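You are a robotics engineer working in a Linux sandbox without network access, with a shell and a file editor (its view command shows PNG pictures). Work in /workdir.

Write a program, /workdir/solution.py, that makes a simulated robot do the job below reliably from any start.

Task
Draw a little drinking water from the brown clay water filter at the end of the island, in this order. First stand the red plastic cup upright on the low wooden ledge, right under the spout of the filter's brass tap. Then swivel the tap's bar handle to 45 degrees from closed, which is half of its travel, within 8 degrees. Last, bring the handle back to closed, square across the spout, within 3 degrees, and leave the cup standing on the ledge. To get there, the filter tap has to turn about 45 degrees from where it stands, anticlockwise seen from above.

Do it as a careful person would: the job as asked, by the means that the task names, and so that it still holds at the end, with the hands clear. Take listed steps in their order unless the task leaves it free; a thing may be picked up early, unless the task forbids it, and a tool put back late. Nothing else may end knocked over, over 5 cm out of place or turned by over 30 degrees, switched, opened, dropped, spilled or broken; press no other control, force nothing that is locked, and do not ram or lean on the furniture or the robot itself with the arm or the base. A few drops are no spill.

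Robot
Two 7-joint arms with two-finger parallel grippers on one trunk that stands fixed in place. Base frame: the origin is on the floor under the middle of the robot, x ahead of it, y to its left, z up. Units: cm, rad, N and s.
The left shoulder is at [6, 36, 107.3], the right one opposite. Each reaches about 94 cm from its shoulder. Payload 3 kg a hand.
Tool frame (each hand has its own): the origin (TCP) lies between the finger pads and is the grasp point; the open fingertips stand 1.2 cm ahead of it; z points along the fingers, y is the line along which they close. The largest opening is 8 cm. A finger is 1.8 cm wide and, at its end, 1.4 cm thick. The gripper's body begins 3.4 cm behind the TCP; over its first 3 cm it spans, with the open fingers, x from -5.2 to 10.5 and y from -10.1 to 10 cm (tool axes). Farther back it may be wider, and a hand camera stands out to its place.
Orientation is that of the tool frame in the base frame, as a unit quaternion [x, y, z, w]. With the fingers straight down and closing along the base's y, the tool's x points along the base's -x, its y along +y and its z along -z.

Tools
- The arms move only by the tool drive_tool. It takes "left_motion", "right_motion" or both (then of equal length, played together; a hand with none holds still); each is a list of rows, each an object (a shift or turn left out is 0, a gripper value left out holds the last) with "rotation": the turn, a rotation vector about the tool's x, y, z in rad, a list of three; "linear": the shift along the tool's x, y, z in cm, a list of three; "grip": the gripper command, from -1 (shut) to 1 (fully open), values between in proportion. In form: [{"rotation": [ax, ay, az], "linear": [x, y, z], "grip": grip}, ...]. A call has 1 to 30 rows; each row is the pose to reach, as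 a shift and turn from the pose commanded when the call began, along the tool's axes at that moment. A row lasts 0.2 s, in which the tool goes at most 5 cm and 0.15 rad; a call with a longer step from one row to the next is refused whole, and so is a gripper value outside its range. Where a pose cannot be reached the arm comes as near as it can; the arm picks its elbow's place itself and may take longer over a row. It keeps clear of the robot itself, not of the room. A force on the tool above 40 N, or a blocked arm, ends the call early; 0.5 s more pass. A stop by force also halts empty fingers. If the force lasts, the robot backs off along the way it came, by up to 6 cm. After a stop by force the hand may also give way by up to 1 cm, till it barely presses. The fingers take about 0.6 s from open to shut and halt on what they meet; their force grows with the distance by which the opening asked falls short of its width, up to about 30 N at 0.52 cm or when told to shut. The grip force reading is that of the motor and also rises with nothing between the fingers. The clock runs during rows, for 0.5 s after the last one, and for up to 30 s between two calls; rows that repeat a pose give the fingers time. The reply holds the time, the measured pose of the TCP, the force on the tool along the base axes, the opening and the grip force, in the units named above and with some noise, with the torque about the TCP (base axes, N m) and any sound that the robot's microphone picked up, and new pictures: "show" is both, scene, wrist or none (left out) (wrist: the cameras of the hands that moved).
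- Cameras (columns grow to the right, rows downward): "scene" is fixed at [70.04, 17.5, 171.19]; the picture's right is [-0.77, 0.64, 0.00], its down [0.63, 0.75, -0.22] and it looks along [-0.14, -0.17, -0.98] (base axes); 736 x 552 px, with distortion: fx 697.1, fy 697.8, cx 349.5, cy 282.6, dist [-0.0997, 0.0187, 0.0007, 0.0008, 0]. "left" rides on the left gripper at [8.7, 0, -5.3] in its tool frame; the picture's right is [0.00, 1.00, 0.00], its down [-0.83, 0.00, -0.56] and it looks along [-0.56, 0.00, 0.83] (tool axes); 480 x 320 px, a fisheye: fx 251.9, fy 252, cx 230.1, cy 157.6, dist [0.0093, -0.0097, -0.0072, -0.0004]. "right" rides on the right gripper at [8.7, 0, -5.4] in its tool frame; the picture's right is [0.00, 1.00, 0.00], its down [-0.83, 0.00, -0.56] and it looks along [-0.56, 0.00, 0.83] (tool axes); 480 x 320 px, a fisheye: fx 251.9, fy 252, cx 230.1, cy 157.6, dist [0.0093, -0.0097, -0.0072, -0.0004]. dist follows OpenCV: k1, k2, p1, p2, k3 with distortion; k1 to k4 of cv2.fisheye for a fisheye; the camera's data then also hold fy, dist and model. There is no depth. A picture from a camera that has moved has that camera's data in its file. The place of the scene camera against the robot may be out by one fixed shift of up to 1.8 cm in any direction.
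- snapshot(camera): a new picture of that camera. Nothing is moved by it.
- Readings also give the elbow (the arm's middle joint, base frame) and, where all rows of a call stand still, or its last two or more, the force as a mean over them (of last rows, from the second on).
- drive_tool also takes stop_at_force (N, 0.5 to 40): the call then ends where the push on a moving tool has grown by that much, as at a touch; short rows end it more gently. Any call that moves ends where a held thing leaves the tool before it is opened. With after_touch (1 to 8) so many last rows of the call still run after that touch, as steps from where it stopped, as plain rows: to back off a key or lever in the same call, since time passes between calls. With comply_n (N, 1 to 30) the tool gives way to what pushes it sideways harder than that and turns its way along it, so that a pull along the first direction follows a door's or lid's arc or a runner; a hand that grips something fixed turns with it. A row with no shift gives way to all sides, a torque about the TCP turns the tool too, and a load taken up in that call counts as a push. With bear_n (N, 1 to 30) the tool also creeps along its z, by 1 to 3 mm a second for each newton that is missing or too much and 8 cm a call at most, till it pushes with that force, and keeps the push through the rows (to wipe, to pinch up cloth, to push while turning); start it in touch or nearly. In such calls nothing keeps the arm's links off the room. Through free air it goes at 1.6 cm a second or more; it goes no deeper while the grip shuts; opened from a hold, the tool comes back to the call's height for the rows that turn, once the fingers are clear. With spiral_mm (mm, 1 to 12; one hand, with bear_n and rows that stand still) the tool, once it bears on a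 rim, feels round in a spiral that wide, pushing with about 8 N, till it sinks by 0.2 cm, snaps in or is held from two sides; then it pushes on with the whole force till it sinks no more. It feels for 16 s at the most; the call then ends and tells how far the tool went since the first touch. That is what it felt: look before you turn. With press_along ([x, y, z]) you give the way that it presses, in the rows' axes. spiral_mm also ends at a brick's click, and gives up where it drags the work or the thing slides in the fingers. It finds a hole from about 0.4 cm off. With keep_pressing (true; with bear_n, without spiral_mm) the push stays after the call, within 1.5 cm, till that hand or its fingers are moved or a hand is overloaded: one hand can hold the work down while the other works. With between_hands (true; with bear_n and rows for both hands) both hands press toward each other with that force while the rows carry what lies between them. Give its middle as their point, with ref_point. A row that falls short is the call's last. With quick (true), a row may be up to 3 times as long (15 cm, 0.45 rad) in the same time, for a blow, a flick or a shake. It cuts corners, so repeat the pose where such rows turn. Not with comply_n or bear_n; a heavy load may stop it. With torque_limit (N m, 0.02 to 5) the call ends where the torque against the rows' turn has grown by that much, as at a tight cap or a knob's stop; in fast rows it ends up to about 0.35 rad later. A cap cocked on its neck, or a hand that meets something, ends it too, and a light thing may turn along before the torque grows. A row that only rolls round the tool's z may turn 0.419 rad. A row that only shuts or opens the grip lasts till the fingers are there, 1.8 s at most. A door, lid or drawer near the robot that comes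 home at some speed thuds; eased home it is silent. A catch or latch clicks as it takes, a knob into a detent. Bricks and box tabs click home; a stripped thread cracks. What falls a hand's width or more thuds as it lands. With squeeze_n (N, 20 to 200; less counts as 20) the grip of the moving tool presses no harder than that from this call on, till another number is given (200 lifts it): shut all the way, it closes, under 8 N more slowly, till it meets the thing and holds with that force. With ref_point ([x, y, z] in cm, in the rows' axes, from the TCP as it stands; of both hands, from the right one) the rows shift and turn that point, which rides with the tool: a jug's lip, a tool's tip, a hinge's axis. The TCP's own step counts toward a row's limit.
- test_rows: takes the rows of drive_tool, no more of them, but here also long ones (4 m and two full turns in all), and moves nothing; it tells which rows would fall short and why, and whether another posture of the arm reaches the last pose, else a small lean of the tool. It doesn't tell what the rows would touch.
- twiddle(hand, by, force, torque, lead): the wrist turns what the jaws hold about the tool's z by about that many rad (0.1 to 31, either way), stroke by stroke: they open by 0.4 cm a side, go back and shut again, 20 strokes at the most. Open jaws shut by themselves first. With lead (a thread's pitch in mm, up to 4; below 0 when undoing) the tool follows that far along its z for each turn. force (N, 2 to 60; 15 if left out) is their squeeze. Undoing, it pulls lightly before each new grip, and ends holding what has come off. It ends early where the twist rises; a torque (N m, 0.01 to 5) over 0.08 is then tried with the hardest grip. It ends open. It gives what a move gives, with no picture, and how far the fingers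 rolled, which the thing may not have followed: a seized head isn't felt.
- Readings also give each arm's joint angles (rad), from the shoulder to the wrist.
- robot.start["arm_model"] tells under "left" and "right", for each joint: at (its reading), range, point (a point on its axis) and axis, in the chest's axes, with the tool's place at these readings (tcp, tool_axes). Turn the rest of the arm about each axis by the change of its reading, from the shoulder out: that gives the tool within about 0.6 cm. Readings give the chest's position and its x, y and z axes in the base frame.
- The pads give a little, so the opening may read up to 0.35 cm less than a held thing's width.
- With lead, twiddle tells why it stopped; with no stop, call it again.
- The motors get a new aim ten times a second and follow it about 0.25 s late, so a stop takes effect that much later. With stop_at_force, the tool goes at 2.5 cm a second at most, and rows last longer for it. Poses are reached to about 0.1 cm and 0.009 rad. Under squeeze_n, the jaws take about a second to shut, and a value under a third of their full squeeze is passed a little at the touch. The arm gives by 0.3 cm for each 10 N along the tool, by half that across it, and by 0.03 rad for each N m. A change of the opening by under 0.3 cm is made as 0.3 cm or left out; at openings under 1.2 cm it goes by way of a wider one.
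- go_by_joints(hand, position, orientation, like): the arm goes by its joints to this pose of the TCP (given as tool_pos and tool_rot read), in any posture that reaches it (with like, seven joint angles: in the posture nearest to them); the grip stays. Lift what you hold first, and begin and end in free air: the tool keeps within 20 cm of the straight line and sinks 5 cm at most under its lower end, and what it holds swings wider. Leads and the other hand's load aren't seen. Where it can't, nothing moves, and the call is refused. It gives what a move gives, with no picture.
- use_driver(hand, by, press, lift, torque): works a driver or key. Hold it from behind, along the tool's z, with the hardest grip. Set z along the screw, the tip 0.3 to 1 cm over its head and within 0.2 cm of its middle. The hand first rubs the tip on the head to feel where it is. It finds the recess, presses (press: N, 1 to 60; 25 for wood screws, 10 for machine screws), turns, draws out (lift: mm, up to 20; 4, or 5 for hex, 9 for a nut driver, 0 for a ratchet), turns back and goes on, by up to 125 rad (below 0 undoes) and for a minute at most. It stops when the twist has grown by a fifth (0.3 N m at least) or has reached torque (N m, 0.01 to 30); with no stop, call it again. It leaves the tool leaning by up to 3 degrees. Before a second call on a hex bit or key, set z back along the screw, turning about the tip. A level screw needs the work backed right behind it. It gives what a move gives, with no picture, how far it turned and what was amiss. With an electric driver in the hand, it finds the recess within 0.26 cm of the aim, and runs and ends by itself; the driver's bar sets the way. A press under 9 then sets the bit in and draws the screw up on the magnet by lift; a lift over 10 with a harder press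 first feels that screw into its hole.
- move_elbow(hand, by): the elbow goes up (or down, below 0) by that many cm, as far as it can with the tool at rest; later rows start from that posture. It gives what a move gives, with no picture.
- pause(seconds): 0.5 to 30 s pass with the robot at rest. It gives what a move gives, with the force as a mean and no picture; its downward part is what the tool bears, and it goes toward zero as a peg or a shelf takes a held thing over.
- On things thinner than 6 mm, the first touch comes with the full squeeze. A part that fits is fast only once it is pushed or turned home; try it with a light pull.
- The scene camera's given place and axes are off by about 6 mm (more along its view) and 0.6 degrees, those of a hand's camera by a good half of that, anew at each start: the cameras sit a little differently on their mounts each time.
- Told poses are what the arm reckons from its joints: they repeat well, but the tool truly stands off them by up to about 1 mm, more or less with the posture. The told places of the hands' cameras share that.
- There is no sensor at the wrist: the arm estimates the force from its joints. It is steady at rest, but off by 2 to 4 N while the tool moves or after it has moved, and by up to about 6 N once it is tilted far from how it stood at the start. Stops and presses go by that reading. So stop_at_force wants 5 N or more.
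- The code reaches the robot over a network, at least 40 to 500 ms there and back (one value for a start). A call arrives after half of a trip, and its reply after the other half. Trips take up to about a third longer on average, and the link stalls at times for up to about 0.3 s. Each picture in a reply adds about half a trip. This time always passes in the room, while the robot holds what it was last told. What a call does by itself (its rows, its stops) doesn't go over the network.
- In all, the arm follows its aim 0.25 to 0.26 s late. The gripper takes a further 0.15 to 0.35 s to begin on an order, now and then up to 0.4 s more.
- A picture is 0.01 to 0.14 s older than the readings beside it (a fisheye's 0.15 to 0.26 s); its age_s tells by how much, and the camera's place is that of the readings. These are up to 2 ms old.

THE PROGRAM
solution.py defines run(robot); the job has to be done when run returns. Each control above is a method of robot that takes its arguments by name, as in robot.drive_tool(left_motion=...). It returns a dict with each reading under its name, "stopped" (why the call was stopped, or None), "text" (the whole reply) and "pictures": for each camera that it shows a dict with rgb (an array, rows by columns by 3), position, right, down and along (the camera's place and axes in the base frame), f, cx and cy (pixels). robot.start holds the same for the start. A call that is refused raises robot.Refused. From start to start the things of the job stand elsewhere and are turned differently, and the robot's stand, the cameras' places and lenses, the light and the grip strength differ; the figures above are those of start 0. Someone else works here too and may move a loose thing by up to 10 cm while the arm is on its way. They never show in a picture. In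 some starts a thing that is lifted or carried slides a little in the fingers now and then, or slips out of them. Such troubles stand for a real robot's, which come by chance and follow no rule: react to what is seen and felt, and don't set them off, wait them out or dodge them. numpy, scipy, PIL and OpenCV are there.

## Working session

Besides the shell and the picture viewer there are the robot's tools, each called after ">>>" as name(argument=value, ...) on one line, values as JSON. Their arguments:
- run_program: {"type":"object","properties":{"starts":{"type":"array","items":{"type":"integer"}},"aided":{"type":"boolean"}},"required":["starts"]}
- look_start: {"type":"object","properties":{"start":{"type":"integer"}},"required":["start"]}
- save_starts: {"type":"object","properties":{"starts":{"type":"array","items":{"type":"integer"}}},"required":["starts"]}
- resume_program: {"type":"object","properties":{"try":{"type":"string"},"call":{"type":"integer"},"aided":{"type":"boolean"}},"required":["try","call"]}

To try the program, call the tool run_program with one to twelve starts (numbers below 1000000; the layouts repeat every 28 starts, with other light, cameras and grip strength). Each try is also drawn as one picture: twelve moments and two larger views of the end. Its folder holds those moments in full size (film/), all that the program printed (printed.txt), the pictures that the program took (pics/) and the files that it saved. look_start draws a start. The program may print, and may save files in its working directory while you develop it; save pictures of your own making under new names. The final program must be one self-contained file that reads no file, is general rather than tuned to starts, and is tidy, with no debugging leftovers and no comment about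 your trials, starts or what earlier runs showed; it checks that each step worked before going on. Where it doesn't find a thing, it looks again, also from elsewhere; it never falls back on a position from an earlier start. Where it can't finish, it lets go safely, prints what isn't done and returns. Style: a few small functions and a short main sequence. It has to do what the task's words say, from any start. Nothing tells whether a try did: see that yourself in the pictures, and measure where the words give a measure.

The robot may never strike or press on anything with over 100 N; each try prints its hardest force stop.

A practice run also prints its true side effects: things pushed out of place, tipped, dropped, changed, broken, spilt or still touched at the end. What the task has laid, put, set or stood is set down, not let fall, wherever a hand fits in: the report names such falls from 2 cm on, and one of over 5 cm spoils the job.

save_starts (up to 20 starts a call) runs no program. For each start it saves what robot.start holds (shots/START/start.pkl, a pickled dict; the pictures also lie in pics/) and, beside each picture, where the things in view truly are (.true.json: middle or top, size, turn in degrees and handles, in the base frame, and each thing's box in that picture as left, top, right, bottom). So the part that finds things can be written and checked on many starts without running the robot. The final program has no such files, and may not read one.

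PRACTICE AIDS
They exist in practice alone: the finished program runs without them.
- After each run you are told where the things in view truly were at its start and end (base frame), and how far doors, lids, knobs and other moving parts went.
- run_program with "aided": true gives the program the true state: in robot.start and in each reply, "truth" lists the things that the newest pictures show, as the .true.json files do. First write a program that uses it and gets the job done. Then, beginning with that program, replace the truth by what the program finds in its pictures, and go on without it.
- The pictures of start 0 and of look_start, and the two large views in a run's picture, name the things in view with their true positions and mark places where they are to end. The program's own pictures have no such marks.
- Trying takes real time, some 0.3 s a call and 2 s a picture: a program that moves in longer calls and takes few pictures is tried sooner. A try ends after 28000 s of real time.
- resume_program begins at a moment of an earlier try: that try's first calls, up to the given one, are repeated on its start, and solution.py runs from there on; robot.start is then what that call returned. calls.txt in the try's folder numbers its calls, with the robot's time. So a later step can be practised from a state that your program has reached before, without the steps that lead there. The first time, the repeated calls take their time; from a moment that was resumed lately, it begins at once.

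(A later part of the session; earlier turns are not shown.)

```bash
cd /workdir && cut -c1-220 runs/015_start11/dev.txt
```

```text
FAULT (np.float64(57.3), np.float64(14.7), np.float64(117.4)) {'kind': 'blind'}
find_filter<run<run t 1.9 [ 57.27  14.78 130.03] q [ 0.3   0.04  0.09  1.43 -0.    1.67  0.39] F [0.7, 0.4, 1.5] gap 8.0 0.0 
find_filter<run<run t 3.3 [ 60.23 -30.96 129.97] q [ 0.07 -0.    0.03  1.48  0.    1.66  0.09] F [0.6, 0.7, -0.3] gap 8.0 0.0 
swing left t 5.5 [ 44.94  40.05 135.  ] q [ 0.06 -0.04 -0.13  1.34 -0.05  2.36 -0.09] F [-0.3, 0.8, 0.0] gap 8.0 0.0 
swing right t 7.5 [ 45.03 -40.08 134.95] q [-0.02 -0.04 -0.06  1.34 -0.05  2.36 -0.1 ] F [2.0, -0.6, -1.8] gap 8.0 0.0 
    camera_shift look<find_filter<run (np.float64(0.7663322084541325), array([ 0.14,  0.26, -0.4 ]))
    camera_shift look<find_filter<run (np.float64(0.8398095150637751), array([ 0.02, -0.26,  0.3 ]))
    spot_tap spot_tap<find_filter<run [ 52.74 -11.61  73.8  -52.  ]
swing left t 14.4 [ 32.06  54.94 135.  ] q [-0.33 -0.33 -0.09  1.67 -0.29  2.27 -0.54] F [-0.9, -0.2, 0.0] gap 8.0 0.1 
swing right t 16.6 [ 32.02 -55.06 135.  ] q [-0.71 -0.34  0.2   1.67 -0.25  2.24 -0.64] F [1.3, 0.7, -0.7] gap 8.0 0.0 
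    spot_tap spot_tap<find_filter<run [ 52.74 -11.61  73.8  -52.  ]
swing left t 24.2 [-15.95  16.02  45.98] q [-0.17 -0.17  0.33  2.2   1.39  1.27  1.18] F [0.1, 1.3, 0.7] gap 8.0 0.1 
    spot_tap spot_tap<find_filter<run [ 52.61 -11.1   73.8  -48.  ]
swing left t 28.5 [ 44.98  24.97 134.96] q [-0.12 -0.01  0.32  1.31  0.14  2.35  0.28] F [-1.8, 0.5, 1.3] gap 8.0 0.0 
swing right t 31.1 [ 44.98 -24.93 134.97] q [ 0.08 -0.01  0.12  1.31  0.13  2.35  0.27] F [0.6, -1.6, -0.7] gap 8.0 0.1 
    spot_tap spot_tap<find_filter<run [ 53.24 -11.61  73.8  -40.  ]
swing left t 37.4 [-15.98  15.98  45.99] q [-0.04 -0.4   0.27  2.42  1.54  1.05  1.22] F [1.7, 2.6, 0.1] gap 8.0 0.1 
    spot_tap spot_tap<find_filter<run [ 52.68 -11.13  73.8  -48.  ]
move<move<measure_tap t 41.9 [-15.21   8.91  13.99] q [0.05 0.32 0.32 2.45 1.95 0.96 0.34] F [0.0, 2.2, 0.3] gap 8.0 0.1 
    fit measure_tap<persist<run (array([ 52.57, -11.93,  72.88, -44.19]), np.float64(0.798333896509676))
move<move<measure_tap t 45.1 [-8.96  9.    3.97] q [0.08 0.83 0.28 2.06 1.76 1.13 0.23] F [-1.4, 1.1, 1.4] gap 8.0 0.1 
    fit measure_tap<persist<run (array([ 52.42, -11.3 ,  73.8 , -43.74]), np.float64(0.7978439962918827))
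move<move<measure_tap t 48.3 [-14.93   5.07   1.47] q [-0.04  0.9   0.37  2.36  2.23  1.39 -0.24] F [1.1, 2.2, 1.7] gap 8.0 0.1 
    fit measure_tap<persist<run (array([ 52.42, -11.33,  73.74, -43.91]), np.float64(0.7999752679581967))
move<move<find_cup t 50.9 [-14.98   5.03   1.49] q [-0.04  0.9   0.37  2.36  2.22  1.39 -0.23] F [1.2, 2.3, 1.7] gap 8.0 0.1 
move<move<find_cup t 55.5 [-13.08  27.91  27.14] q [-0.28  0.2   0.37  2.38  2.13  1.17  0.43] F [1.5, 1.8, 3.4] gap 8.0 0.1 
    fit standing_cup<standing_cup<find_cup (array([ 7.26, 24.81]), np.float64(0.9626102044804363))
    fit standing_cup<standing_cup<find_cup (array([38.38, 61.47]), np.float64(0.2081904780476117))
move<move<find_cup t 58.7 [-13.02  28.03  42.05] q [-0.24 -0.15  0.39  2.29  1.8   0.85  1.03] F [2.3, 1.1, 1.7] gap 8.0 0.1 
    fit standing_cup<standing_cup<find_cup (array([ 7.23, 24.88]), np.float64(0.9682895353549185))
    fit standing_cup<standing_cup<find_cup (array([31.98, 67.14]), np.float64(0.5124833175633362))
    fit standing_cup<standing_cup<find_cup (array([62.61, 89.77]), np.float64(0.2526054001058161))
    fit standing_cup<standing_cup<find_cup (array([35.66, 20.03]), np.float64(0.20270385364319274))
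move<move<find_cup t 61.9 [-15.96  16.    46.04] q [-0.18 -0.36  0.36  2.38  1.5   1.16  1.21] F [1.1, 3.9, 0.5] gap 8.0 0.0 
    fit standing_cup<standing_cup<find_cup (array([ 7.45, 24.96]), np.float64(0.9343915453243591))
    fit standing_cup<standing_cup<find_cup (array([36.08, 34.98]), np.float64(0.2191038099007117))
move<move<way_in t 66.2 [-12.91  27.97  27.02] q [-0.21  0.21  0.29  2.37  2.13  1.19  0.43] F [1.9, 0.3, 2.5] gap 8.0 0.1 
move<move<reach_cup t 67.5 [-7.87 28.15 24.28] q [-0.2   0.38  0.35  2.22  2.18  1.12  0.38] F [0.5, 2.3, 2.9] gap 8.0 0.1 
    fit standing_cup<standing_cup<reach_cup (array([ 7.34, 24.8 ]), np.float64(0.9562628904344634))
    fit standing_cup<standing_cup<reach_cup (array([59.72, 70.05]), np.float64(0.22895718885703187))
move<move<reach_cup t 70.1 [-2.97 27.03 24.33] q [-0.13  0.46  0.38  2.08  2.22  1.03  0.37] F [0.5, 4.1, 2.5] gap 8.0 0.1 
    fit standing_cup<standing_cup<reach_cup (array([ 7.29, 24.78]), np.float64(0.9573865310884637))
    fit standing_cup<standing_cup<reach_cup (array([34.34, 66.37]), np.float64(0.41480155020265574))
    fit standing_cup<standing_cup<reach_cup (array([46.4, 63.4]), np.float64(0.386564319810639))
move<move<reach_cup t 72.6 [-0.52 26.44 24.25] q [-0.1   0.51  0.39  2.01  2.23  0.99  0.37] F [0.3, 3.4, 4.3] gap 8.0 0.0 
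    fit standing_cup<standing_cup<reach_cup (array([ 7.35, 24.74]), np.float64(0.9533503493018637))
    fit standing_cup<standing_cup<reach_cup (array([43.58, 62.09]), np.float64(0.5190646629294184))
move<move<reach_cup t 75.1 [ 1.94 25.92 24.3 ] q [-0.07  0.56  0.39  1.93  2.24  0.95  0.37] F [1.7, 3.0, 2.0] gap 8.0 0.0 
move<move<reach_cup t 78.2 [ 6.84 24.79 24.27] q [0.01 0.65 0.4  1.76 2.25 0.85 0.38] F [1.2, 4.5, 1.2] gap 8.0 0.1 
    fit cup_in_hand<reach_cup<stand_cup (array([ 7.42, 24.74, 17.84]), np.float64(0.9414576126075728))
grip<lift_cup<stand_cup t 81.5 [ 6.85 24.8  24.3 ] q [0.01 0.65 0.4  1.76 2.25 0.85 0.38] F [1.3, 4.4, 1.0] gap 7.16 17.6 
nudge<nudge<lift_cup t 82.9 [ 6.89 24.82 26.9 ] q [0.01 0.61 0.41 1.77 2.24 0.83 0.42] F [-0.3, 1.7, 2.2] gap 7.16 17.6 
    fit cup_in_hand<lift_cup<stand_cup (array([ 7.43, 24.64, 20.44]), np.float64(0.9296850091922233))
nudge<nudge<withdraw t 87.4 [-13.05  29.1   26.91] q [-0.27  0.23  0.33  2.35  2.11  1.18  0.44] F [1.6, 3.2, 1.7] gap 7.16 17.6 
move<move<way_in t 91.3 [-14.96   4.99   1.57] q [-0.03  0.89  0.37  2.36  2.23  1.39 -0.23] F [1.5, 3.6, 1.8] gap 7.16 17.9 
    fit cup_in_hand<set_cup<persist (array([-14.43,   4.65,  -4.9 ]), np.float64(0.9331893746367771))
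move<move<set_cup t 95.0 [-15.17   4.83 -12.12] q [ 0.05  1.3   0.26  2.03  2.16  1.45 -0.28] F [1.4, 4.1, -0.4] gap 7.14 17.9 
    fit cup_in_hand<set_cup<persist (array([-14.59,   4.51, -18.64]), np.float64(0.9315137783745466))
move<move<set_cup t 99.6 [ -4.07   0.27 -12.07] q [ 0.2   1.37  0.37  1.75  2.28  1.27 -0.2 ] F [1.6, 2.0, 2.6] gap 7.14 17.9 
    fit cup_in_hand<lower_cup<set_cup (array([ -3.54,  -0.04, -18.58]), np.float64(0.9435909164876326))
nudge<nudge<lower_cup t 104.9 [ -4.06   0.26 -14.6 ] q [ 0.21  1.45  0.35  1.67  2.27  1.28 -0.2 ] F [1.7, 3.7, 3.4] gap 7.14 17.9 ["stopped in row 15 (left hand): the force on the tool changed by as much as was asked; t
    fit cup_in_hand<lower_cup<set_cup (array([ -3.51,  -0.01, -21.06]), np.float64(0.9409371668695455))
grip<lower_cup<set_cup t 107.8 [ -4.06   0.27 -14.61] q [ 0.21  1.45  0.35  1.67  2.27  1.28 -0.2 ] F [2.0, 3.1, 2.9] gap 8.0 0.0 
nudge<nudge<withdraw t 109.6 [-13.     3.91 -14.6 ] q [ 0.08  1.38  0.28  1.91  2.16  1.42 -0.27] F [0.6, 3.1, 2.8] gap 8.0 0.1 
move<move<find_cup t 111.7 [-15.07   5.08   1.49] q [-0.05  0.9   0.38  2.36  2.22  1.38 -0.23] F [2.8, 3.1, 2.1] gap 8.0 0.1 
    fit standing_cup<standing_cup<find_cup (array([-3.61, -0.02]), np.float64(0.9664476052927563))
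move<move<fork_bar t 114.8 [-9.    9.16  4.02] q [0.06 0.8  0.29 2.09 1.76 1.13 0.23] F [-2.0, 3.1, 1.6] gap 8.0 0.1 
grip<fork_bar<draw_water t 117.3 [-9.02  9.14  4.02] q [0.06 0.8  0.29 2.09 1.76 1.13 0.23] F [-2.6, 3.0, 1.4] gap 4.03 0.0 
    fit bar_angle<fork_bar<draw_water (array([-0.29, -0.01, -0.07]), np.float64(0.8433372134748962))
move<move<fork_bar t 120.2 [-3.59  5.27  0.19] q [0.17 0.96 0.3  1.89 1.83 1.07 0.23] F [-0.1, 3.4, 1.2] gap 4.03 0.0 
move<move<fork_bar t 122.6 [-0.78  2.49  0.17] q [0.22 1.   0.33 1.81 1.85 1.02 0.25] F [-0.3, 1.2, 0.3] gap 4.03 0.0 
move<move<open_tap t 124.9 [-2.54  1.86  0.19] q [0.21 0.97 0.34 1.88 1.87 1.02 0.21] F [3.1, 1.2, -0.7] gap 4.07 0.9 
    fit bar_angle<open_tap<draw_water (array([23.16, -0.03, -0.14]), np.float64(0.8253285965862263))
nudge<nudge<open_tap t 128.0 [-3.16  1.55  0.23] q [0.2  0.96 0.35 1.9  1.88 1.03 0.19] F [2.3, 2.0, -0.9] gap 4.07 0.9 
    fit bar_angle<open_tap<draw_water (array([36.25, -0.01, -0.16]), np.float64(0.824854011744487))
nudge<nudge<open_tap t 131.0 [-3.56  1.27  0.2 ] q [0.2  0.96 0.35 1.92 1.89 1.03 0.18] F [2.8, 1.4, 0.0] gap 4.07 0.6 
    fit bar_angle<open_tap<draw_water (array([44.54,  0.  , -0.13]), np.float64(0.8323086098108657))
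move<move<shut_tap t 137.6 [-0.5   4.48  0.23] q [0.2  1.01 0.32 1.79 1.81 1.03 0.28] F [-3.5, 3.7, 0.7] gap 4.07 0.6 
move<move<shut_tap t 140.8 [-0.06  4.63  0.23] q [0.21 1.01 0.32 1.78 1.81 1.02 0.29] F [-2.7, 5.0, 1.3] gap 4.07 0.5 ["stopped in row 12 (left hand): the force on the tool changed by as much as was asked; the commanded 
move<move<shut_tap t 143.3 [-9.02  8.95  3.99] q [0.05 0.8  0.3  2.09 1.76 1.12 0.22] F [-0.3, 2.2, 2.3] gap 4.03 0.0 
    fit bar_angle<shut_tap<draw_water (array([-0.52, -0.02, -0.07]), np.float64(0.8426208402907855))
grip<draw_water<persist t 146.4 [-8.99  8.92  4.  ] q [0.05 0.8  0.3  2.09 1.76 1.13 0.22] F [-0.2, 2.3, 2.2] gap 8.0 0.1 
move<move<find_cup t 148.1 [-14.98   5.04   1.57] q [-0.07  0.9   0.4   2.36  2.22  1.37 -0.25] F [1.3, 1.0, 2.0] gap 8.0 0.2 
    fit standing_cup<standing_cup<find_cup (array([-3.64,  0.  ]), np.float64(0.9710868912020446))
```

View /workdir/runs/015_start11/film.png

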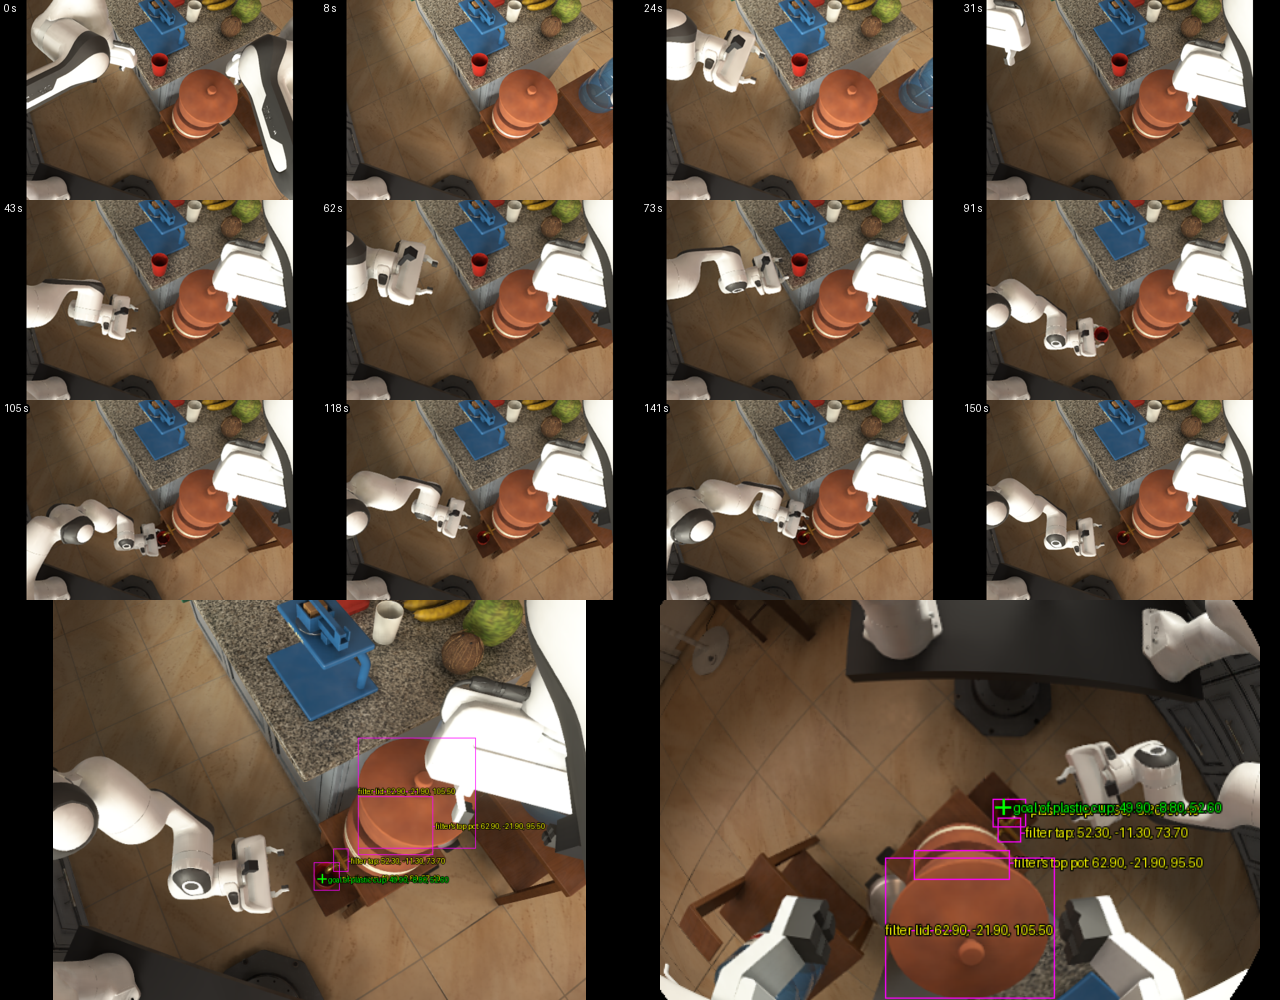

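```bash
cd /workdir && cat final.py devtail.py > solution.py
```

```text
(no output)
```

>>> run_program(starts=[212,213,214,215,216,217,218,219,220,221,222,223])

```text
start 212: the program ran to its end; ended at 101 s after 64 calls; force stops 0; side effects: none; picture: runs/016_start212/film.png
truly, at the start (base frame, cm): plastic cup middle [58.7, 14.8, 96.3], turned 45.0 degrees; filter's cup ledge top [68.9, -10.3, 52.6], turned 45.0 degrees; filter tap middle [71.4, -7.8, 73.7], turned to 0.0 degrees (shut 0.0, open 90.0); ice shaver pusher middle [51.5, 35.4, 113.1], turned to -0.0 degrees (shut 0.0, open 115.0); ice shaver disc middle [52.0, 35.0, 109.5], turned to 0.0 degrees (shut 0.0, open 360.0); ice shaver middle [53.7, 36.1, 104.0], turned -45.0 degrees; ice shaver wheel middle [46.6, 49.6, 112.2], turned to 0.0 degrees (shut 0.0, open 360.0); filter lid middle [82.0, 2.8, 105.5], turned 45.0 degrees; filter's top pot middle [82.0, 2.8, 95.5], turned 45.0 degrees; plastic cup middle [67.5, 54.8, 96.3], turned 45.0 degrees; scale pan middle [50.9, 67.9, 112.7], turned 45.0 degrees
truly, at the end (base frame, cm): plastic cup middle [69.0, -10.2, 57.4], turned 34.0 degrees; filter's cup ledge top [68.9, -10.3, 52.6], turned 45.0 degrees; filter tap middle [71.4, -7.8, 73.7], turned to 0.0 degrees (shut 0.0, open 90.0); ice shaver pusher middle [51.5, 35.4, 113.1], turned to -0.0 degrees (shut 0.0, open 115.0); ice shaver wheel middle [46.6, 49.6, 112.2], turned to 0.0 degrees (shut 0.0, open 360.0); ice shaver disc middle [52.0, 35.0, 109.5], turned to 0.0 degrees (shut 0.0, open 360.0); ice shaver middle [53.7, 36.1, 104.0], turned -45.0 degrees; filter's top pot middle [82.0, 2.8, 95.5], turned 45.0 degrees; scale pan middle [50.9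, 67.9, 112.7], turned 45.0 degrees; filter lid middle [82.0, 2.8, 105.5], turned 45.0 degrees
truly, parts that move: filter tap turns from 0 (shut) to 90 (open) degrees: 0 at the start, 0 to 43.8 on the way, 0 at the end; ice shaver pusher turns from 0 (shut) to 115 (open) degrees: -0 at the start, -0 to -0 on the way, -0 at the end; ice shaver disc turns from 0 (shut) to 360 (open) degrees: 0 at the start, 0 to 0 on the way, 0 at the end; ice shaver wheel turns from 0 (shut) to 360 (open) degrees: 0 at the start, 0 to 0 on the way, 0 at the end; market scale plate slides from -3 (shut) to 22 (open) mm: -0 at the start, -0 to -0 on the way, -0 at the end
Done: the cup stands under the spout, and the tap was half open and is shut again.

start 213: the program ran to its end; ended at 94 s after 64 calls; force stops 0; side effects: none; picture: runs/016_start213/film.png
truly, at the start (base frame, cm): plastic cup middle [71.4, 5.0, 96.3], turned -45.0 degrees; filter's cup ledge top [46.3, -5.3, 52.6], turned -45.0 degrees; filter tap middle [48.8, -7.8, 73.7], turned to 0.0 degrees (shut 0.0, open 90.0); filter lid middle [59.4, -18.4, 105.5], turned -45.0 degrees; filter's top pot middle [59.4, -18.4, 95.5], turned -45.0 degrees; ice shaver pusher middle [92.0, 12.1, 113.1], turned to -0.0 degrees (shut 0.0, open 115.0); ice shaver disc middle [91.6, 11.7, 109.5], turned to 0.0 degrees (shut 0.0, open 360.0); ice shaver middle [92.6, 9.9, 104.0], turned -135.0 degrees
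truly, at the end (base frame, cm): plastic cup middle [46.2, -5.3, 57.4], turned -56.0 degrees; filter's cup ledge top [46.3, -5.3, 52.6], turned -45.0 degrees; filter tap middle [48.8, -7.8, 73.7], turned to 0.0 degrees (shut 0.0, open 90.0); filter's top pot middle [59.4, -18.4, 95.5], turned -45.0 degrees; filter lid middle [59.4, -18.4, 105.5], turned -45.0 degrees
truly, parts that move: filter tap turns from 0 (shut) to 90 (open) degrees: 0 at the start, 0 to 45.1 on the way, 0 at the end; ice shaver pusher turns from 0 (shut) to 115 (open) degrees: -0 at the start, -0 to -0 on the way, -0 at the end; ice shaver disc turns from 0 (shut) to 360 (open) degrees: 0 at the start, 0 to 0 on the way, 0 at the end; ice shaver wheel turns from 0 (shut) to 360 (open) degrees: 0 at the start, 0 to 0 on the way, 0 at the end
Done: the cup stands under the spout, and the tap was half open and is shut again.

start 214: the program ran to its end; ended at 95 s after 64 calls; force stops 0; side effects: none; picture: runs/016_start214/film.png
truly, at the start (base frame, cm): plastic cup middle [78.5, 12.1, 96.3], turned -45.0 degrees; filter's cup ledge top [53.4, 1.8, 52.6], turned -45.0 degrees; filter tap middle [55.9, -0.7, 73.7], turned to 0.0 degrees (shut 0.0, open 90.0); filter lid middle [66.5, -11.3, 105.5], turned -45.0 degrees; filter's top pot middle [66.5, -11.3, 95.5], turned -45.0 degrees
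truly, at the end (base frame, cm): plastic cup middle [53.4, 1.8, 57.4], turned -55.0 degrees; filter's cup ledge top [53.4, 1.8, 52.6], turned -45.0 degrees; filter tap middle [55.9, -0.7, 73.7], turned to -0.0 degrees (shut 0.0, open 90.0); filter's top pot middle [66.5, -11.3, 95.5], turned -45.0 degrees; filter lid middle [66.5, -11.3, 105.5], turned -45.0 degrees
truly, parts that move: filter tap turns from 0 (shut) to 90 (open) degrees: 0 at the start, 0 to 44.6 on the way, -0 at the end; ice shaver pusher turns from 0 (shut) to 115 (open) degrees: -0 at the start, -0 to -0 on the way, -0 at the end; ice shaver disc turns from 0 (shut) to 360 (open) degrees: 0 at the start, 0 to 0 on the way, 0 at the end; ice shaver wheel turns from 0 (shut) to 360 (open) degrees: 0 at the start, 0 to 0 on the way, 0 at the end
Done: the cup stands under the spout, and the tap was half open and is shut again.

start 215: the program ran to its end; ended at 106 s after 64 calls; force stops 0; side effects: none; picture: runs/016_start215/film.png
truly, at the start (base frame, cm): plastic cup middle [75.0, 1.4, 96.3], turned -45.0 degrees; filter's cup ledge top [49.9, -8.8, 52.6], turned -45.0 degrees; filter tap middle [52.3, -11.3, 73.7], turned to 0.0 degrees (shut 0.0, open 90.0); filter lid middle [62.9, -21.9, 105.5], turned -45.0 degrees; filter's top pot middle [62.9, -21.9, 95.5], turned -45.0 degrees
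truly, at the end (base frame, cm): plastic cup middle [49.9, -8.9, 57.4], turned -56.0 degrees; filter's cup ledge top [49.9, -8.8, 52.6], turned -45.0 degrees; filter tap middle [52.3, -11.3, 73.7], turned to 0.0 degrees (shut 0.0, open 90.0); filter's top pot middle [62.9, -21.9, 95.5], turned -45.0 degrees; filter lid middle [62.9, -21.9, 105.5], turned -45.0 degrees
truly, parts that move: filter tap turns from 0 (shut) to 90 (open) degrees: 0 at the start, 0 to 45.2 on the way, 0 at the end; ice shaver pusher turns from 0 (shut) to 115 (open) degrees: -0 at the start, -0 to -0 on the way, -0 at the end; ice shaver disc turns from 0 (shut) to 360 (open) degrees: 0 at the start, 0 to 0 on the way, 0 at the end; ice shaver wheel turns from 0 (shut) to 360 (open) degrees: 0 at the start, 0 to 0 on the way, 0 at the end
Done: the cup stands under the spout, and the tap was half open and is shut again.

start 216: the program ran to its end; ended at 116 s after 68 calls; force stops 0; side effects: none; picture: runs/016_start216/film.png
truly, at the start (base frame, cm): plastic cup middle [75.0, 1.4, 96.3], turned -45.0 degrees; filter's cup ledge top [49.9, -8.8, 52.6], turned -45.0 degrees; filter tap middle [52.3, -11.3, 73.7], turned to 0.0 degrees (shut 0.0, open 90.0); filter lid middle [62.9, -21.9, 105.5], turned -45.0 degrees; filter's top pot middle [62.9, -21.9, 95.5], turned -45.0 degrees; ice shaver pusher middle [95.5, 8.6, 113.1], turned to -0.0 degrees (shut 0.0, open 115.0); ice shaver disc middle [95.1, 8.1, 109.5], turned to 0.0 degrees (shut 0.0, open 360.0); ice shaver middle [96.2, 6.4, 104.0], turned -135.0 degrees
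truly, at the end (base frame, cm): plastic cup middle [49.3, -8.5, 57.4], turned -60.0 degrees; filter's cup ledge top [49.9, -8.8, 52.6], turned -45.0 degrees; filter tap middle [52.3, -11.3, 73.7], turned to 0.0 degrees (shut 0.0, open 90.0); filter's top pot middle [62.9, -21.9, 95.5], turned -45.0 degrees; filter lid middle [62.9, -21.9, 105.5], turned -45.0 degrees
truly, parts that move: filter tap turns from 0 (shut) to 90 (open) degrees: 0 at the start, 0 to 44.2 on the way, 0 at the end; ice shaver pusher turns from 0 (shut) to 115 (open) degrees: -0 at the start, -0 to -0 on the way, -0 at the end; ice shaver disc turns from 0 (shut) to 360 (open) degrees: 0 at the start, 0 to 0 on the way, 0 at the end; ice shaver wheel turns from 0 (shut) to 360 (open) degrees: 0 at the start, 0 to 0 on the way, 0 at the end
Done: the cup stands under the spout, and the tap was half open and is shut again.

start 217: the program ran to its end; ended at 109 s after 64 calls; force stops 0; side effects: none; picture: runs/016_start217/film.png
truly, at the start (base frame, cm): plastic cup middle [74.9, 8.5, 96.3], turned -45.0 degrees; filter's cup ledge top [49.9, -1.7, 52.6], turned -45.0 degrees; filter tap middle [52.3, -4.2, 73.7], turned to 0.0 degrees (shut 0.0, open 90.0); filter lid middle [62.9, -14.8, 105.5], turned -45.0 degrees; filter's top pot middle [62.9, -14.8, 95.5], turned -45.0 degrees; ice shaver pusher middle [95.5, 15.7, 113.1], turned to -0.0 degrees (shut 0.0, open 115.0); ice shaver disc middle [95.1, 15.2, 109.5], turned to 0.0 degrees (shut 0.0, open 360.0)
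truly, at the end (base frame, cm): plastic cup middle [49.8, -1.7, 57.4], turned -55.0 degrees; filter's cup ledge top [49.9, -1.7, 52.6], turned -45.0 degrees; filter tap middle [52.3, -4.2, 73.7], turned to 0.0 degrees (shut 0.0, open 90.0); filter's top pot middle [62.9, -14.8, 95.5], turned -45.0 degrees; filter lid middle [62.9, -14.8, 105.5], turned -45.0 degrees
truly, parts that move: filter tap turns from 0 (shut) to 90 (open) degrees: 0 at the start, 0 to 45.3 on the way, 0 at the end; ice shaver pusher turns from 0 (shut) to 115 (open) degrees: -0 at the start, -0 to -0 on the way, -0 at the end; ice shaver disc turns from 0 (shut) to 360 (open) degrees: 0 at the start, 0 to 0 on the way, 0 at the end; ice shaver wheel turns from 0 (shut) to 360 (open) degrees: 0 at the start, 0 to 0 on the way, 0 at the end
Done: the cup stands under the spout, and the tap was half open and is shut again.

start 218: the program ran to its end; ended at 98 s after 64 calls; force stops 0; side effects: none; picture: runs/016_start218/film.png
truly, at the start (base frame, cm): plastic cup middle [58.7, 14.8, 96.3], turned 45.0 degrees; filter's cup ledge top [68.9, -10.3, 52.6], turned 45.0 degrees; filter tap middle [71.4, -7.8, 73.7], turned to 0.0 degrees (shut 0.0, open 90.0); ice shaver pusher middle [51.5, 35.4, 113.1], turned to -0.0 degrees (shut 0.0, open 115.0); ice shaver disc middle [52.0, 35.0, 109.5], turned to 0.0 degrees (shut 0.0, open 360.0); ice shaver middle [53.7, 36.1, 104.0], turned -45.0 degrees; ice shaver wheel middle [46.6, 49.6, 112.2], turned to 0.0 degrees (shut 0.0, open 360.0); filter lid middle [82.0, 2.8, 105.5], turned 45.0 degrees; filter's top pot middle [82.0, 2.8, 95.5], turned 45.0 degrees
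truly, at the end (base frame, cm): plastic cup middle [69.0, -10.3, 57.4], turned 34.0 degrees; filter's cup ledge top [68.9, -10.3, 52.6], turned 45.0 degrees; filter tap middle [71.4, -7.8, 73.7], turned to 0.0 degrees (shut 0.0, open 90.0); ice shaver pusher middle [51.5, 35.4, 113.1], turned to -0.0 degrees (shut 0.0, open 115.0); ice shaver wheel middle [46.6, 49.6, 112.2], turned to 0.0 degrees (shut 0.0, open 360.0); ice shaver disc middle [52.0, 35.0, 109.5], turned to 0.0 degrees (shut 0.0, open 360.0); filter's top pot middle [82.0, 2.8, 95.5], turned 45.0 degrees; ice shaver middle [53.7, 36.1, 104.0], turned -45.0 degrees; scale pan middle [50.9, 67.9, 112.7], turned 45.0 degrees; filter lid middle [82.0, 2.8, 105.5], turned 45.0 degrees
truly, parts that move: filter tap turns from 0 (shut) to 90 (open) degrees: 0 at the start, 0 to 44.5 on the way, 0 at the end; ice shaver pusher turns from 0 (shut) to 115 (open) degrees: -0 at the start, -0 to -0 on the way, -0 at the end; ice shaver disc turns from 0 (shut) to 360 (open) degrees: 0 at the start, 0 to 0 on the way, 0 at the end; ice shaver wheel turns from 0 (shut) to 360 (open) degrees: 0 at the start, 0 to 0 on the way, 0 at the end; market scale plate slides from -3 (shut) to 22 (open) mm: -0 at the start, -0 to -0 on the way, -0 at the end
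Done: the cup stands under the spout, and the tap was half open and is shut again.

start 219: the program ran to its end; ended at 96 s after 64 calls; force stops 0; side effects: none; picture: runs/016_start219/film.png
truly, at the start (base frame, cm): plastic cup middle [75.0, 1.4, 96.3], turned -45.0 degrees; filter's cup ledge top [49.9, -8.8, 52.6], turned -45.0 degrees; filter tap middle [52.3, -11.3, 73.7], turned to 0.0 degrees (shut 0.0, open 90.0); filter lid middle [62.9, -21.9, 105.5], turned -45.0 degrees; filter's top pot middle [62.9, -21.9, 95.5], turned -45.0 degrees
truly, at the end (base frame, cm): plastic cup middle [49.9, -8.8, 57.4], turned -59.0 degrees; filter's cup ledge top [49.9, -8.8, 52.6], turned -45.0 degrees; filter tap middle [52.3, -11.3, 73.7], turned to 0.0 degrees (shut 0.0, open 90.0); filter's top pot middle [62.9, -21.9, 95.5], turned -45.0 degrees; filter lid middle [62.9, -21.9, 105.5], turned -45.0 degrees
truly, parts that move: filter tap turns from 0 (shut) to 90 (open) degrees: 0 at the start, 0 to 44.7 on the way, 0 at the end; ice shaver pusher turns from 0 (shut) to 115 (open) degrees: -0 at the start, -0 to -0 on the way, -0 at the end; ice shaver disc turns from 0 (shut) to 360 (open) degrees: 0 at the start, 0 to 0 on the way, 0 at the end; ice shaver wheel turns from 0 (shut) to 360 (open) degrees: 0 at the start, 0 to 0 on the way, 0 at the end
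Done: the cup stands under the spout, and the tap was half open and is shut again.

start 220: the program ran to its end; ended at 98 s after 64 calls; force stops 0; side effects: none; picture: runs/016_start220/film.png
truly, at the start (base frame, cm): plastic cup middle [78.5, 5.0, 96.3], turned -45.0 degrees; filter's cup ledge top [53.4, -5.3, 52.6], turned -45.0 degrees; filter tap middle [55.9, -7.8, 73.7], turned to 0.0 degrees (shut 0.0, open 90.0); filter lid middle [66.5, -18.4, 105.5], turned -45.0 degrees; filter's top pot middle [66.5, -18.4, 95.5], turned -45.0 degrees; ice shaver disc middle [98.6, 11.7, 109.5], turned to 0.0 degrees (shut 0.0, open 360.0)
truly, at the end (base frame, cm): plastic cup middle [53.4, -5.2, 57.4], turned -55.0 degrees; filter's cup ledge top [53.4, -5.3, 52.6], turned -45.0 degrees; filter tap middle [55.9, -7.8, 73.7], turned to 0.0 degrees (shut 0.0, open 90.0); filter's top pot middle [66.5, -18.4, 95.5], turned -45.0 degrees; filter lid middle [66.5, -18.4, 105.5], turned -45.0 degrees
truly, parts that move: filter tap turns from 0 (shut) to 90 (open) degrees: 0 at the start, 0 to 45.9 on the way, 0 at the end; ice shaver disc turns from 0 (shut) to 360 (open) degrees: 0 at the start, 0 to 0 on the way, 0 at the end; ice shaver pusher turns from 0 (shut) to 115 (open) degrees: -0 at the start, -0 to -0 on the way, -0 at the end; ice shaver wheel turns from 0 (shut) to 360 (open) degrees: 0 at the start, 0 to 0 on the way, 0 at the end
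Done: the cup stands under the spout, and the tap was half open and is shut again.

start 221: the program ran to its end; ended at 112 s after 68 calls; force stops 0; side effects: none; picture: runs/016_start221/film.png
truly, at the start (base frame, cm): plastic cup middle [74.9, 8.5, 96.3], turned -45.0 degrees; filter's cup ledge top [49.9, -1.7, 52.6], turned -45.0 degrees; filter tap middle [52.3, -4.2, 73.7], turned to 0.0 degrees (shut 0.0, open 90.0); filter lid middle [62.9, -14.8, 105.5], turned -45.0 degrees; filter's top pot middle [62.9, -14.8, 95.5], turned -45.0 degrees; ice shaver pusher middle [95.5, 15.7, 113.1], turned to -0.0 degrees (shut 0.0, open 115.0); ice shaver disc middle [95.1, 15.2, 109.5], turned to 0.0 degrees (shut 0.0, open 360.0)
truly, at the end (base frame, cm): plastic cup middle [49.9, -1.7, 57.4], turned -60.0 degrees; filter's cup ledge top [49.9, -1.7, 52.6], turned -45.0 degrees; filter tap middle [52.3, -4.2, 73.7], turned to 0.0 degrees (shut 0.0, open 90.0); filter's top pot middle [62.9, -14.8, 95.5], turned -45.0 degrees; filter lid middle [62.9, -14.8, 105.5], turned -45.0 degrees
truly, parts that move: filter tap turns from 0 (shut) to 90 (open) degrees: 0 at the start, 0 to 45.1 on the way, 0 at the end; ice shaver pusher turns from 0 (shut) to 115 (open) degrees: -0 at the start, -0 to -0 on the way, -0 at the end; ice shaver disc turns from 0 (shut) to 360 (open) degrees: 0 at the start, 0 to 0 on the way, 0 at the end; ice shaver wheel turns from 0 (shut) to 360 (open) degrees: 0 at the start, 0 to 0 on the way, 0 at the end
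Done: the cup stands under the spout, and the tap was half open and is shut again.

start 222: the program ran to its end; ended at 123 s after 64 calls; force stops 0; side effects: none; picture: runs/016_start222/film.png
truly, at the start (base frame, cm): plastic cup middle [58.7, 14.8, 96.3], turned 45.0 degrees; filter's cup ledge top [68.9, -10.3, 52.6], turned 45.0 degrees; filter tap middle [71.4, -7.8, 73.7], turned to 0.0 degrees (shut 0.0, open 90.0); ice shaver disc middle [52.0, 35.0, 109.5], turned to 0.0 degrees (shut 0.0, open 360.0); ice shaver pusher middle [51.5, 35.4, 113.1], turned to -0.0 degrees (shut 0.0, open 115.0); ice shaver middle [53.7, 36.1, 104.0], turned -45.0 degrees; filter lid middle [82.0, 2.8, 105.5], turned 45.0 degrees; filter's top pot middle [82.0, 2.8, 95.5], turned 45.0 degrees; plastic cup middle [67.5, 54.8, 96.3], turned 45.0 degrees; dry coconut middle [89.1, 49.5, 97.0], turned 45.0 degrees
truly, at the end (base frame, cm): plastic cup middle [69.1, -10.2, 57.4], turned 35.0 degrees; filter tap middle [71.4, -7.8, 73.7], turned to 0.0 degrees (shut 0.0, open 90.0); ice shaver pusher middle [51.5, 35.4, 113.1], turned to -0.0 degrees (shut 0.0, open 115.0); ice shaver wheel middle [46.6, 49.6, 112.2], turned to 0.0 degrees (shut 0.0, open 360.0); ice shaver disc middle [52.0, 35.0, 109.5], turned to 0.0 degrees (shut 0.0, open 360.0); filter's top pot middle [82.0, 2.8, 95.5], turned 45.0 degrees; ice shaver middle [53.7, 36.1, 104.0], turned -45.0 degrees; scale pan middle [50.9, 67.9, 112.7], turned 45.0 degrees; filter lid middle [82.0, 2.8, 105.5], turned 45.0 degrees
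truly, parts that move: filter tap turns from 0 (shut) to 90 (open) degrees: 0 at the start, 0 to 43.7 on the way, 0 at the end; ice shaver disc turns from 0 (shut) to 360 (open) degrees: 0 at the start, 0 to 0 on the way, 0 at the end; ice shaver pusher turns from 0 (shut) to 115 (open) degrees: -0 at the start, -0 to -0 on the way, -0 at the end; ice shaver wheel turns from 0 (shut) to 360 (open) degrees: 0 at the start, 0 to 0 on the way, 0 at the end; market scale plate slides from -3 (shut) to 22 (open) mm: -0 at the start, -0 to -0 on the way, -0 at the end
Done: the cup stands under the spout, and the tap was half open and is shut again.

start 223: the program ran to its end; ended at 99 s after 64 calls; force stops 0; side effects: none; picture: runs/016_start223/film.png
truly, at the start (base frame, cm): plastic cup middle [75.0, 1.4, 96.3], turned -45.0 degrees; filter's cup ledge top [49.9, -8.8, 52.6], turned -45.0 degrees; filter tap middle [52.3, -11.3, 73.7], turned to 0.0 degrees (shut 0.0, open 90.0); filter lid middle [62.9, -21.9, 105.5], turned -45.0 degrees; filter's top pot middle [62.9, -21.9, 95.5], turned -45.0 degrees; ice shaver pusher middle [95.5, 8.6, 113.1], turned to -0.0 degrees (shut 0.0, open 115.0); ice shaver disc middle [95.1, 8.1, 109.5], turned to 0.0 degrees (shut 0.0, open 360.0); ice shaver middle [96.2, 6.4, 104.0], turned -135.0 degrees
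truly, at the end (base frame, cm): plastic cup middle [49.7, -8.8, 57.4], turned -55.0 degrees; filter's cup ledge top [49.9, -8.8, 52.6], turned -45.0 degrees; filter tap middle [52.3, -11.3, 73.7], turned to 0.0 degrees (shut 0.0, open 90.0); filter's top pot middle [62.9, -21.9, 95.5], turned -45.0 degrees; filter lid middle [62.9, -21.9, 105.5], turned -45.0 degrees
truly, parts that move: filter tap turns from 0 (shut) to 90 (open) degrees: 0 at the start, 0 to 44.2 on the way, 0 at the end; ice shaver pusher turns from 0 (shut) to 115 (open) degrees: -0 at the start, -0 to -0 on the way, -0 at the end; ice shaver disc turns from 0 (shut) to 360 (open) degrees: 0 at the start, 0 to 0 on the way, 0 at the end; ice shaver wheel turns from 0 (shut) to 360 (open) degrees: 0 at the start, 0 to 0 on the way, 0 at the end
Done: the cup stands under the spout, and the tap was half open and is shut again.
```

```bash
cd /workdir && python3 stats.py 016; grep -n "" runs/016_start216/dev.txt | sed -n '14,60p' | sed 's/ q \[[^]]*\]//' | cut -c1-200
```

```text
016_start212 cs [0.58 0.85] min {'tap': 0.81, 'cup': 0.94, 'hand': 0.89, 'bar': 0.78} dis 0.5 
     h 6.5 6.3 6.6 6.6 6.5 6.5 ang -0.3 27.4 39.2 43.0 -0.2 cups [ 7.3 24.8] [-3.4 -0.2] gap 7.16 
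016_start213 cs [0.72 0.82] min {'tap': 0.82, 'cup': 0.95, 'hand': 0.96, 'bar': 0.8} dis 0.54 
     h 6.6 6.6 6.6 6.6 6.7 6.7 ang -0.4 28.0 38.0 43.5 -0.3 cups [ 7.3 24.7] [-3.7 -0. ] gap 7.15 
016_start214 cs [0.77 0.71] min {'tap': 0.84, 'cup': 0.95, 'hand': 0.97, 'bar': 0.79} dis 0.48 
     h 6.5 6.5 6.5 6.5 6.5 6.5 ang -0.3 18.6 38.0 43.9 -0.3 cups [ 7.1 24.9] [-3.6  0.1] gap 7.18 
016_start215 cs [0.76 0.76] min {'tap': 0.82, 'cup': 0.96, 'hand': 0.94, 'bar': 0.83} dis 0.56 
     h 6.5 6.5 6.5 6.5 6.5 6.5 ang 0.3 23.5 38.4 44.3 0.1 cups [ 7.3 24.8] [-3.5 -0.1] gap 7.16 
016_start216 cs [0.71 0.74] min {'tap': 0.8, 'cup': 0.95, 'hand': 0.9, 'bar': 0.79} dis 0.82 
     h 6.5 6.5 6.5 6.5 6.5 6.4 ang -0.1 21.1 38.7 43.2 0.3 cups [ 7.3 24.9] [17.1 24.6] [-4.2 -0.1] gap 6.96 
016_start217 cs [0.76 0.82] min {'tap': 0.86, 'cup': 0.96, 'hand': 0.96, 'bar': 0.78} dis 0.57 
     h 6.5 6.5 6.5 6.6 6.5 6.5 ang 0.3 17.4 38.9 44.6 0.2 cups [ 7.2 24.9] [-3.6  0. ] gap 7.16 
016_start218 cs [0.64 0.83] min {'tap': 0.84, 'cup': 0.94, 'hand': 0.97, 'bar': 0.8} dis 0.5 
     h 6.5 6.4 6.5 6.5 6.5 6.5 ang -0.5 24.2 39.4 43.2 -0.5 cups [ 7.2 24.8] [-3.6 -0.2] gap 7.17 
016_start219 cs [0.75 0.81] min {'tap': 0.87, 'cup': 0.96, 'hand': 0.96, 'bar': 0.78} dis 0.57 
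     h 6.6 6.6 6.6 6.6 6.6 6.6 ang 0.5 20.3 37.8 44.0 0.6 cups [ 7. 25.] [-3.5  0.1] gap 7.07 
016_start220 cs [0.85 0.8 ] min {'tap': 0.87, 'cup': 0.96, 'hand': 0.95, 'bar': 0.83} dis 0.58 
     h 6.6 6.5 6.5 6.6 6.6 6.5 ang 0.1 23.7 37.2 45.0 -0.1 cups [ 7.2 24.8] [-3.5 -0. ] gap 7.19 
016_start221 cs [0.71 0.78] min {'tap': 0.86, 'cup': 0.95, 'hand': 0.91, 'bar': 0.8} dis 0.67 
     h 6.6 6.6 6.6 6.5 6.6 6.6 ang -0.1 20.1 37.5 44.2 -0.0 cups [ 7.1 25. ] [13.6 26.7] [-3.7  0.1] gap 7.02 
016_start222 cs [0.65 0.78] min {'tap': 0.83, 'cup': 0.96, 'hand': 0.97, 'bar': 0.78} dis 0.5 
     h 6.5 6.6 6.5 6.5 6.6 6.5 ang 0.6 21.2 39.0 43.1 0.3 cups [ 7.2 24.9] [-3.4 -0.1] gap 7.16 
016_start223 cs [0.76 0.76] min {'tap': 0.87, 'cup': 0.95, 'hand': 0.94, 'bar': 0.78} dis 0.5 
     h 6.5 6.5 6.5 6.6 6.6 6.6 ang -0.0 17.6 38.5 43.0 -0.6 cups [ 7.  24.9] [-3.7 -0. ] gap 7.18 
14:move<measure_tap<persist t 23.1 [-14.99   4.99   1.56] F [2.3, -1.0, -1.2] gap 8.01 0.0 
15:    fit measure_tap<persist<run (array([ 52.36, -11.4 ,  73.72, -44.08]), np.float64(0.8047238644966435))
16:move<find_cup<stand_cup t 25.4 [-15.03   4.97   1.48] F [1.1, -0.6, -0.6] gap 8.01 0.0 
17:move<find_cup<stand_cup t 29.7 [-12.95  28.04  27.05] F [1.7, -0.4, -0.7] gap 8.01 0.1 
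18:    fit standing_cup<find_cup<stand_cup (array([ 7.28, 24.89]), np.float64(0.9589595686756901))
19:    fit standing_cup<find_cup<stand_cup (array([41.66, 63.3 ]), np.float64(0.17885032494032974))
20:move<way_in<reach_cup t 31.8 [-12.96  28.08  27.  ] F [1.7, -0.2, -0.4] gap 8.01 0.1 
21:move<reach_cup<stand_cup t 33.0 [-7.88 27.99 24.31] F [1.3, 0.7, 0.5] gap 8.01 0.1 
22:    fit standing_cup<reach_cup<stand_cup (array([ 7.26, 24.86]), np.float64(0.9521338154214211))
23:    fit standing_cup<reach_cup<stand_cup (array([34.52, 65.87]), np.float64(0.4838391215963731))
24:    fit standing_cup<reach_cup<stand_cup (array([56.96, 68.8 ]), np.float64(0.24151021748185708))
25:move<reach_cup<stand_cup t 35.4 [-3.   27.04 24.28] F [0.9, 0.8, -0.8] gap 8.01 0.0 
26:    fit standing_cup<reach_cup<stand_cup (array([ 7.2 , 24.82]), np.float64(0.9536461531108148))
27:    fit standing_cup<reach_cup<stand_cup (array([44.1 , 62.51]), np.float64(0.4418893887802714))
28:    fit standing_cup<reach_cup<stand_cup (array([45.57, 63.3 ]), np.float64(0.4331299018818608))
29:move<reach_cup<stand_cup t 37.5 [-0.63 26.46 24.41] F [0.6, 0.2, -0.7] gap 8.01 0.0 
30:    fit standing_cup<reach_cup<stand_cup (array([17.11, 24.58]), np.float64(0.9576057200690121))
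31:    fit standing_cup<reach_cup<stand_cup (array([43.17, 62.29]), np.float64(0.5556864746510721))
32:move<reach_cup<stand_cup t 39.9 [ 4.67 27.31 24.3 ] F [1.0, -0.3, -0.6] gap 8.01 0.1 
33:    fit standing_cup<reach_cup<stand_cup (array([17.01, 24.51]), np.float64(0.9541864696497554))
34:    fit standing_cup<reach_cup<stand_cup (array([41.11, 61.46]), np.float64(0.6793421563387152))
35:move<reach_cup<stand_cup t 42.4 [ 9.14 26.09 24.32] F [1.6, -0.5, -0.3] gap 8.01 0.0 
36:    fit standing_cup<reach_cup<stand_cup (array([17.05, 24.47]), np.float64(0.9494019011030341))
37:    fit standing_cup<reach_cup<stand_cup (array([41.38, 61.48]), np.float64(0.8154053654944736))
38:move<reach_cup<stand_cup t 44.6 [11.6 25.7 24.3] F [2.1, 0.7, -0.1] gap 8.01 0.0 
39:move<reach_cup<stand_cup t 47.5 [16.59 24.5  24.28] F [1.8, 0.1, -0.9] gap 8.01 0.1 
40:    fit cup_in_hand<reach_cup<stand_cup (array([17.02, 24.47, 17.83]), np.float64(0.983989318499652))
41:grip<lift_cup<stand_cup t 50.8 [16.6  24.51 24.28] F [2.1, 0.5, -1.6] gap 7.14 16.6 
42:nudge<lift_cup<stand_cup t 52.1 [16.58 24.57 26.82] F [0.6, -0.3, -1.6] gap 7.14 15.9 
43:    fit cup_in_hand<lift_cup<stand_cup (array([16.99, 24.33, 20.36]), np.float64(0.9827094820269773))
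44:nudge<withdraw<lift_cup t 57.2 [-12.94  30.8   26.98] F [0.1, 0.2, -1.7] gap 7.17 16.8 
45:move<way_in<set_cup t 61.0 [-15.02   5.04   1.46] F [1.2, -0.4, -1.2] gap 7.1 15.8 
46:    fit cup_in_hand<set_cup<persist (array([-14.34,   4.68,  -5.03]), np.float64(0.9427797504634076))
47:move<set_cup<persist t 65.1 [-15.31   4.89 -12.12] F [0.6, -0.1, -0.7] gap 6.96 16.6 
48:    fit cup_in_hand<set_cup<persist (array([-14.37,   4.45, -18.63]), np.float64(0.901257434089621))
49:move<set_cup<persist t 69.5 [ -4.44   0.44 -12.13] F [1.7, 0.3, 0.1] gap 6.96 16.6 
50:    fit cup_in_hand<lower_cup<set_cup (array([ -3.56,   0.01, -18.59]), np.float64(0.939034548538768))
51:nudge<lower_cup<set_cup t 74.6 [ -4.38   0.46 -14.64] F [1.9, 0.1, -0.9] gap 6.96 16.7 ["stopped in row 16 (left hand): the force on the tool changed by as much as was asked; the commanded pose now
52:    fit cup_in_hand<lower_cup<set_cup (array([ -3.49,   0.  , -21.08]), np.float64(0.9471884681390906))
53:grip<lower_cup<set_cup t 77.6 [ -4.38   0.45 -14.64] F [1.4, 0.0, -0.6] gap 7.94 0.1 
54:nudge<withdraw<lower_cup t 79.3 [-13.01   3.93 -14.58] F [2.9, -1.2, -0.2] gap 7.94 0.0 
55:move<find_cup<check_cup t 81.3 [-15.01   5.04   1.45] F [1.4, 0.3, -0.1] gap 7.94 0.1 
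56:    fit standing_cup<find_cup<check_cup (array([-4.16, -0.1 ]), np.float64(0.9801561276129764))
57:move<fork_bar<draw_water t 84.0 [-8.93  9.04  4.05] F [1.3, 0.2, 0.6] gap 7.94 0.0 
58:grip<fork_bar<draw_water t 86.3 [-8.95  9.02  4.03] F [1.3, 0.0, 0.5] gap 4.03 0.0 
59:    fit bar_angle<fork_bar<draw_water (array([-0.05, -0.04, -0.07]), np.float64(0.8476575549382647))
60:move<fork_bar<draw_water t 88.9 [-3.65  5.2   0.24] F [2.1, 1.0, -0.1] gap 4.03 0.0 
```

```bash
cd /workdir && ls runs/016_start216/pics/*.png | tr '\n' ' '; python3 - <<'E'
import glob
from PIL import Image
fs=sorted(glob.glob('/workdir/runs/016_start216/pics/*left.png'))[-13:-5]
print(fs)
W=Image.new('RGB',(480*4,320*2))
for i,f in enumerate(fs): W.paste(Image.open(f),((i%4)*480,(i//4)*320))
W.save('/workdir/m216.png')
E
```

```text
runs/016_start216/pics/000_left.png runs/016_start216/pics/000_right.png runs/016_start216/pics/000_scene.png runs/016_start216/pics/006_scene.png runs/016_start216/pics/007_left.png runs/016_start216/pics/008_right.png runs/016_start216/pics/011_left.png runs/016_start216/pics/013_left.png runs/016_start216/pics/016_left.png runs/016_start216/pics/018_left.png runs/016_start216/pics/021_left.png runs/016_start216/pics/024_left.png runs/016_start216/pics/027_left.png runs/016_start216/pics/030_left.png runs/016_start216/pics/032_left.png runs/016_start216/pics/034_left.png runs/016_start216/pics/037_left.png runs/016_start216/pics/041_left.png runs/016_start216/pics/044_left.png runs/016_start216/pics/049_left.png runs/016_start216/pics/051_left.png runs/016_start216/pics/054_left.png runs/016_start216/pics/057_left.png runs/016_start216/pics/062_left.png runs/016_start216/pics/066_left.png runs/016_start216/pics/071_left.png runs/016_start216/pics/073_left.png runs/016_start216/pics/076_left.png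 runs/016_start216/pics/083_left.png runs/016_start216/pics/086_left.png ['/workdir/runs/016_start216/pics/041_left.png', '/workdir/runs/016_start216/pics/044_left.png', '/workdir/runs/016_start216/pics/049_left.png', '/workdir/runs/016_start216/pics/051_left.png', '/workdir/runs/016_start216/pics/054_left.png', '/workdir/runs/016_start216/pics/057_left.png', '/workdir/runs/016_start216/pics/062_left.png', '/workdir/runs/016_start216/pics/066_left.png']
```

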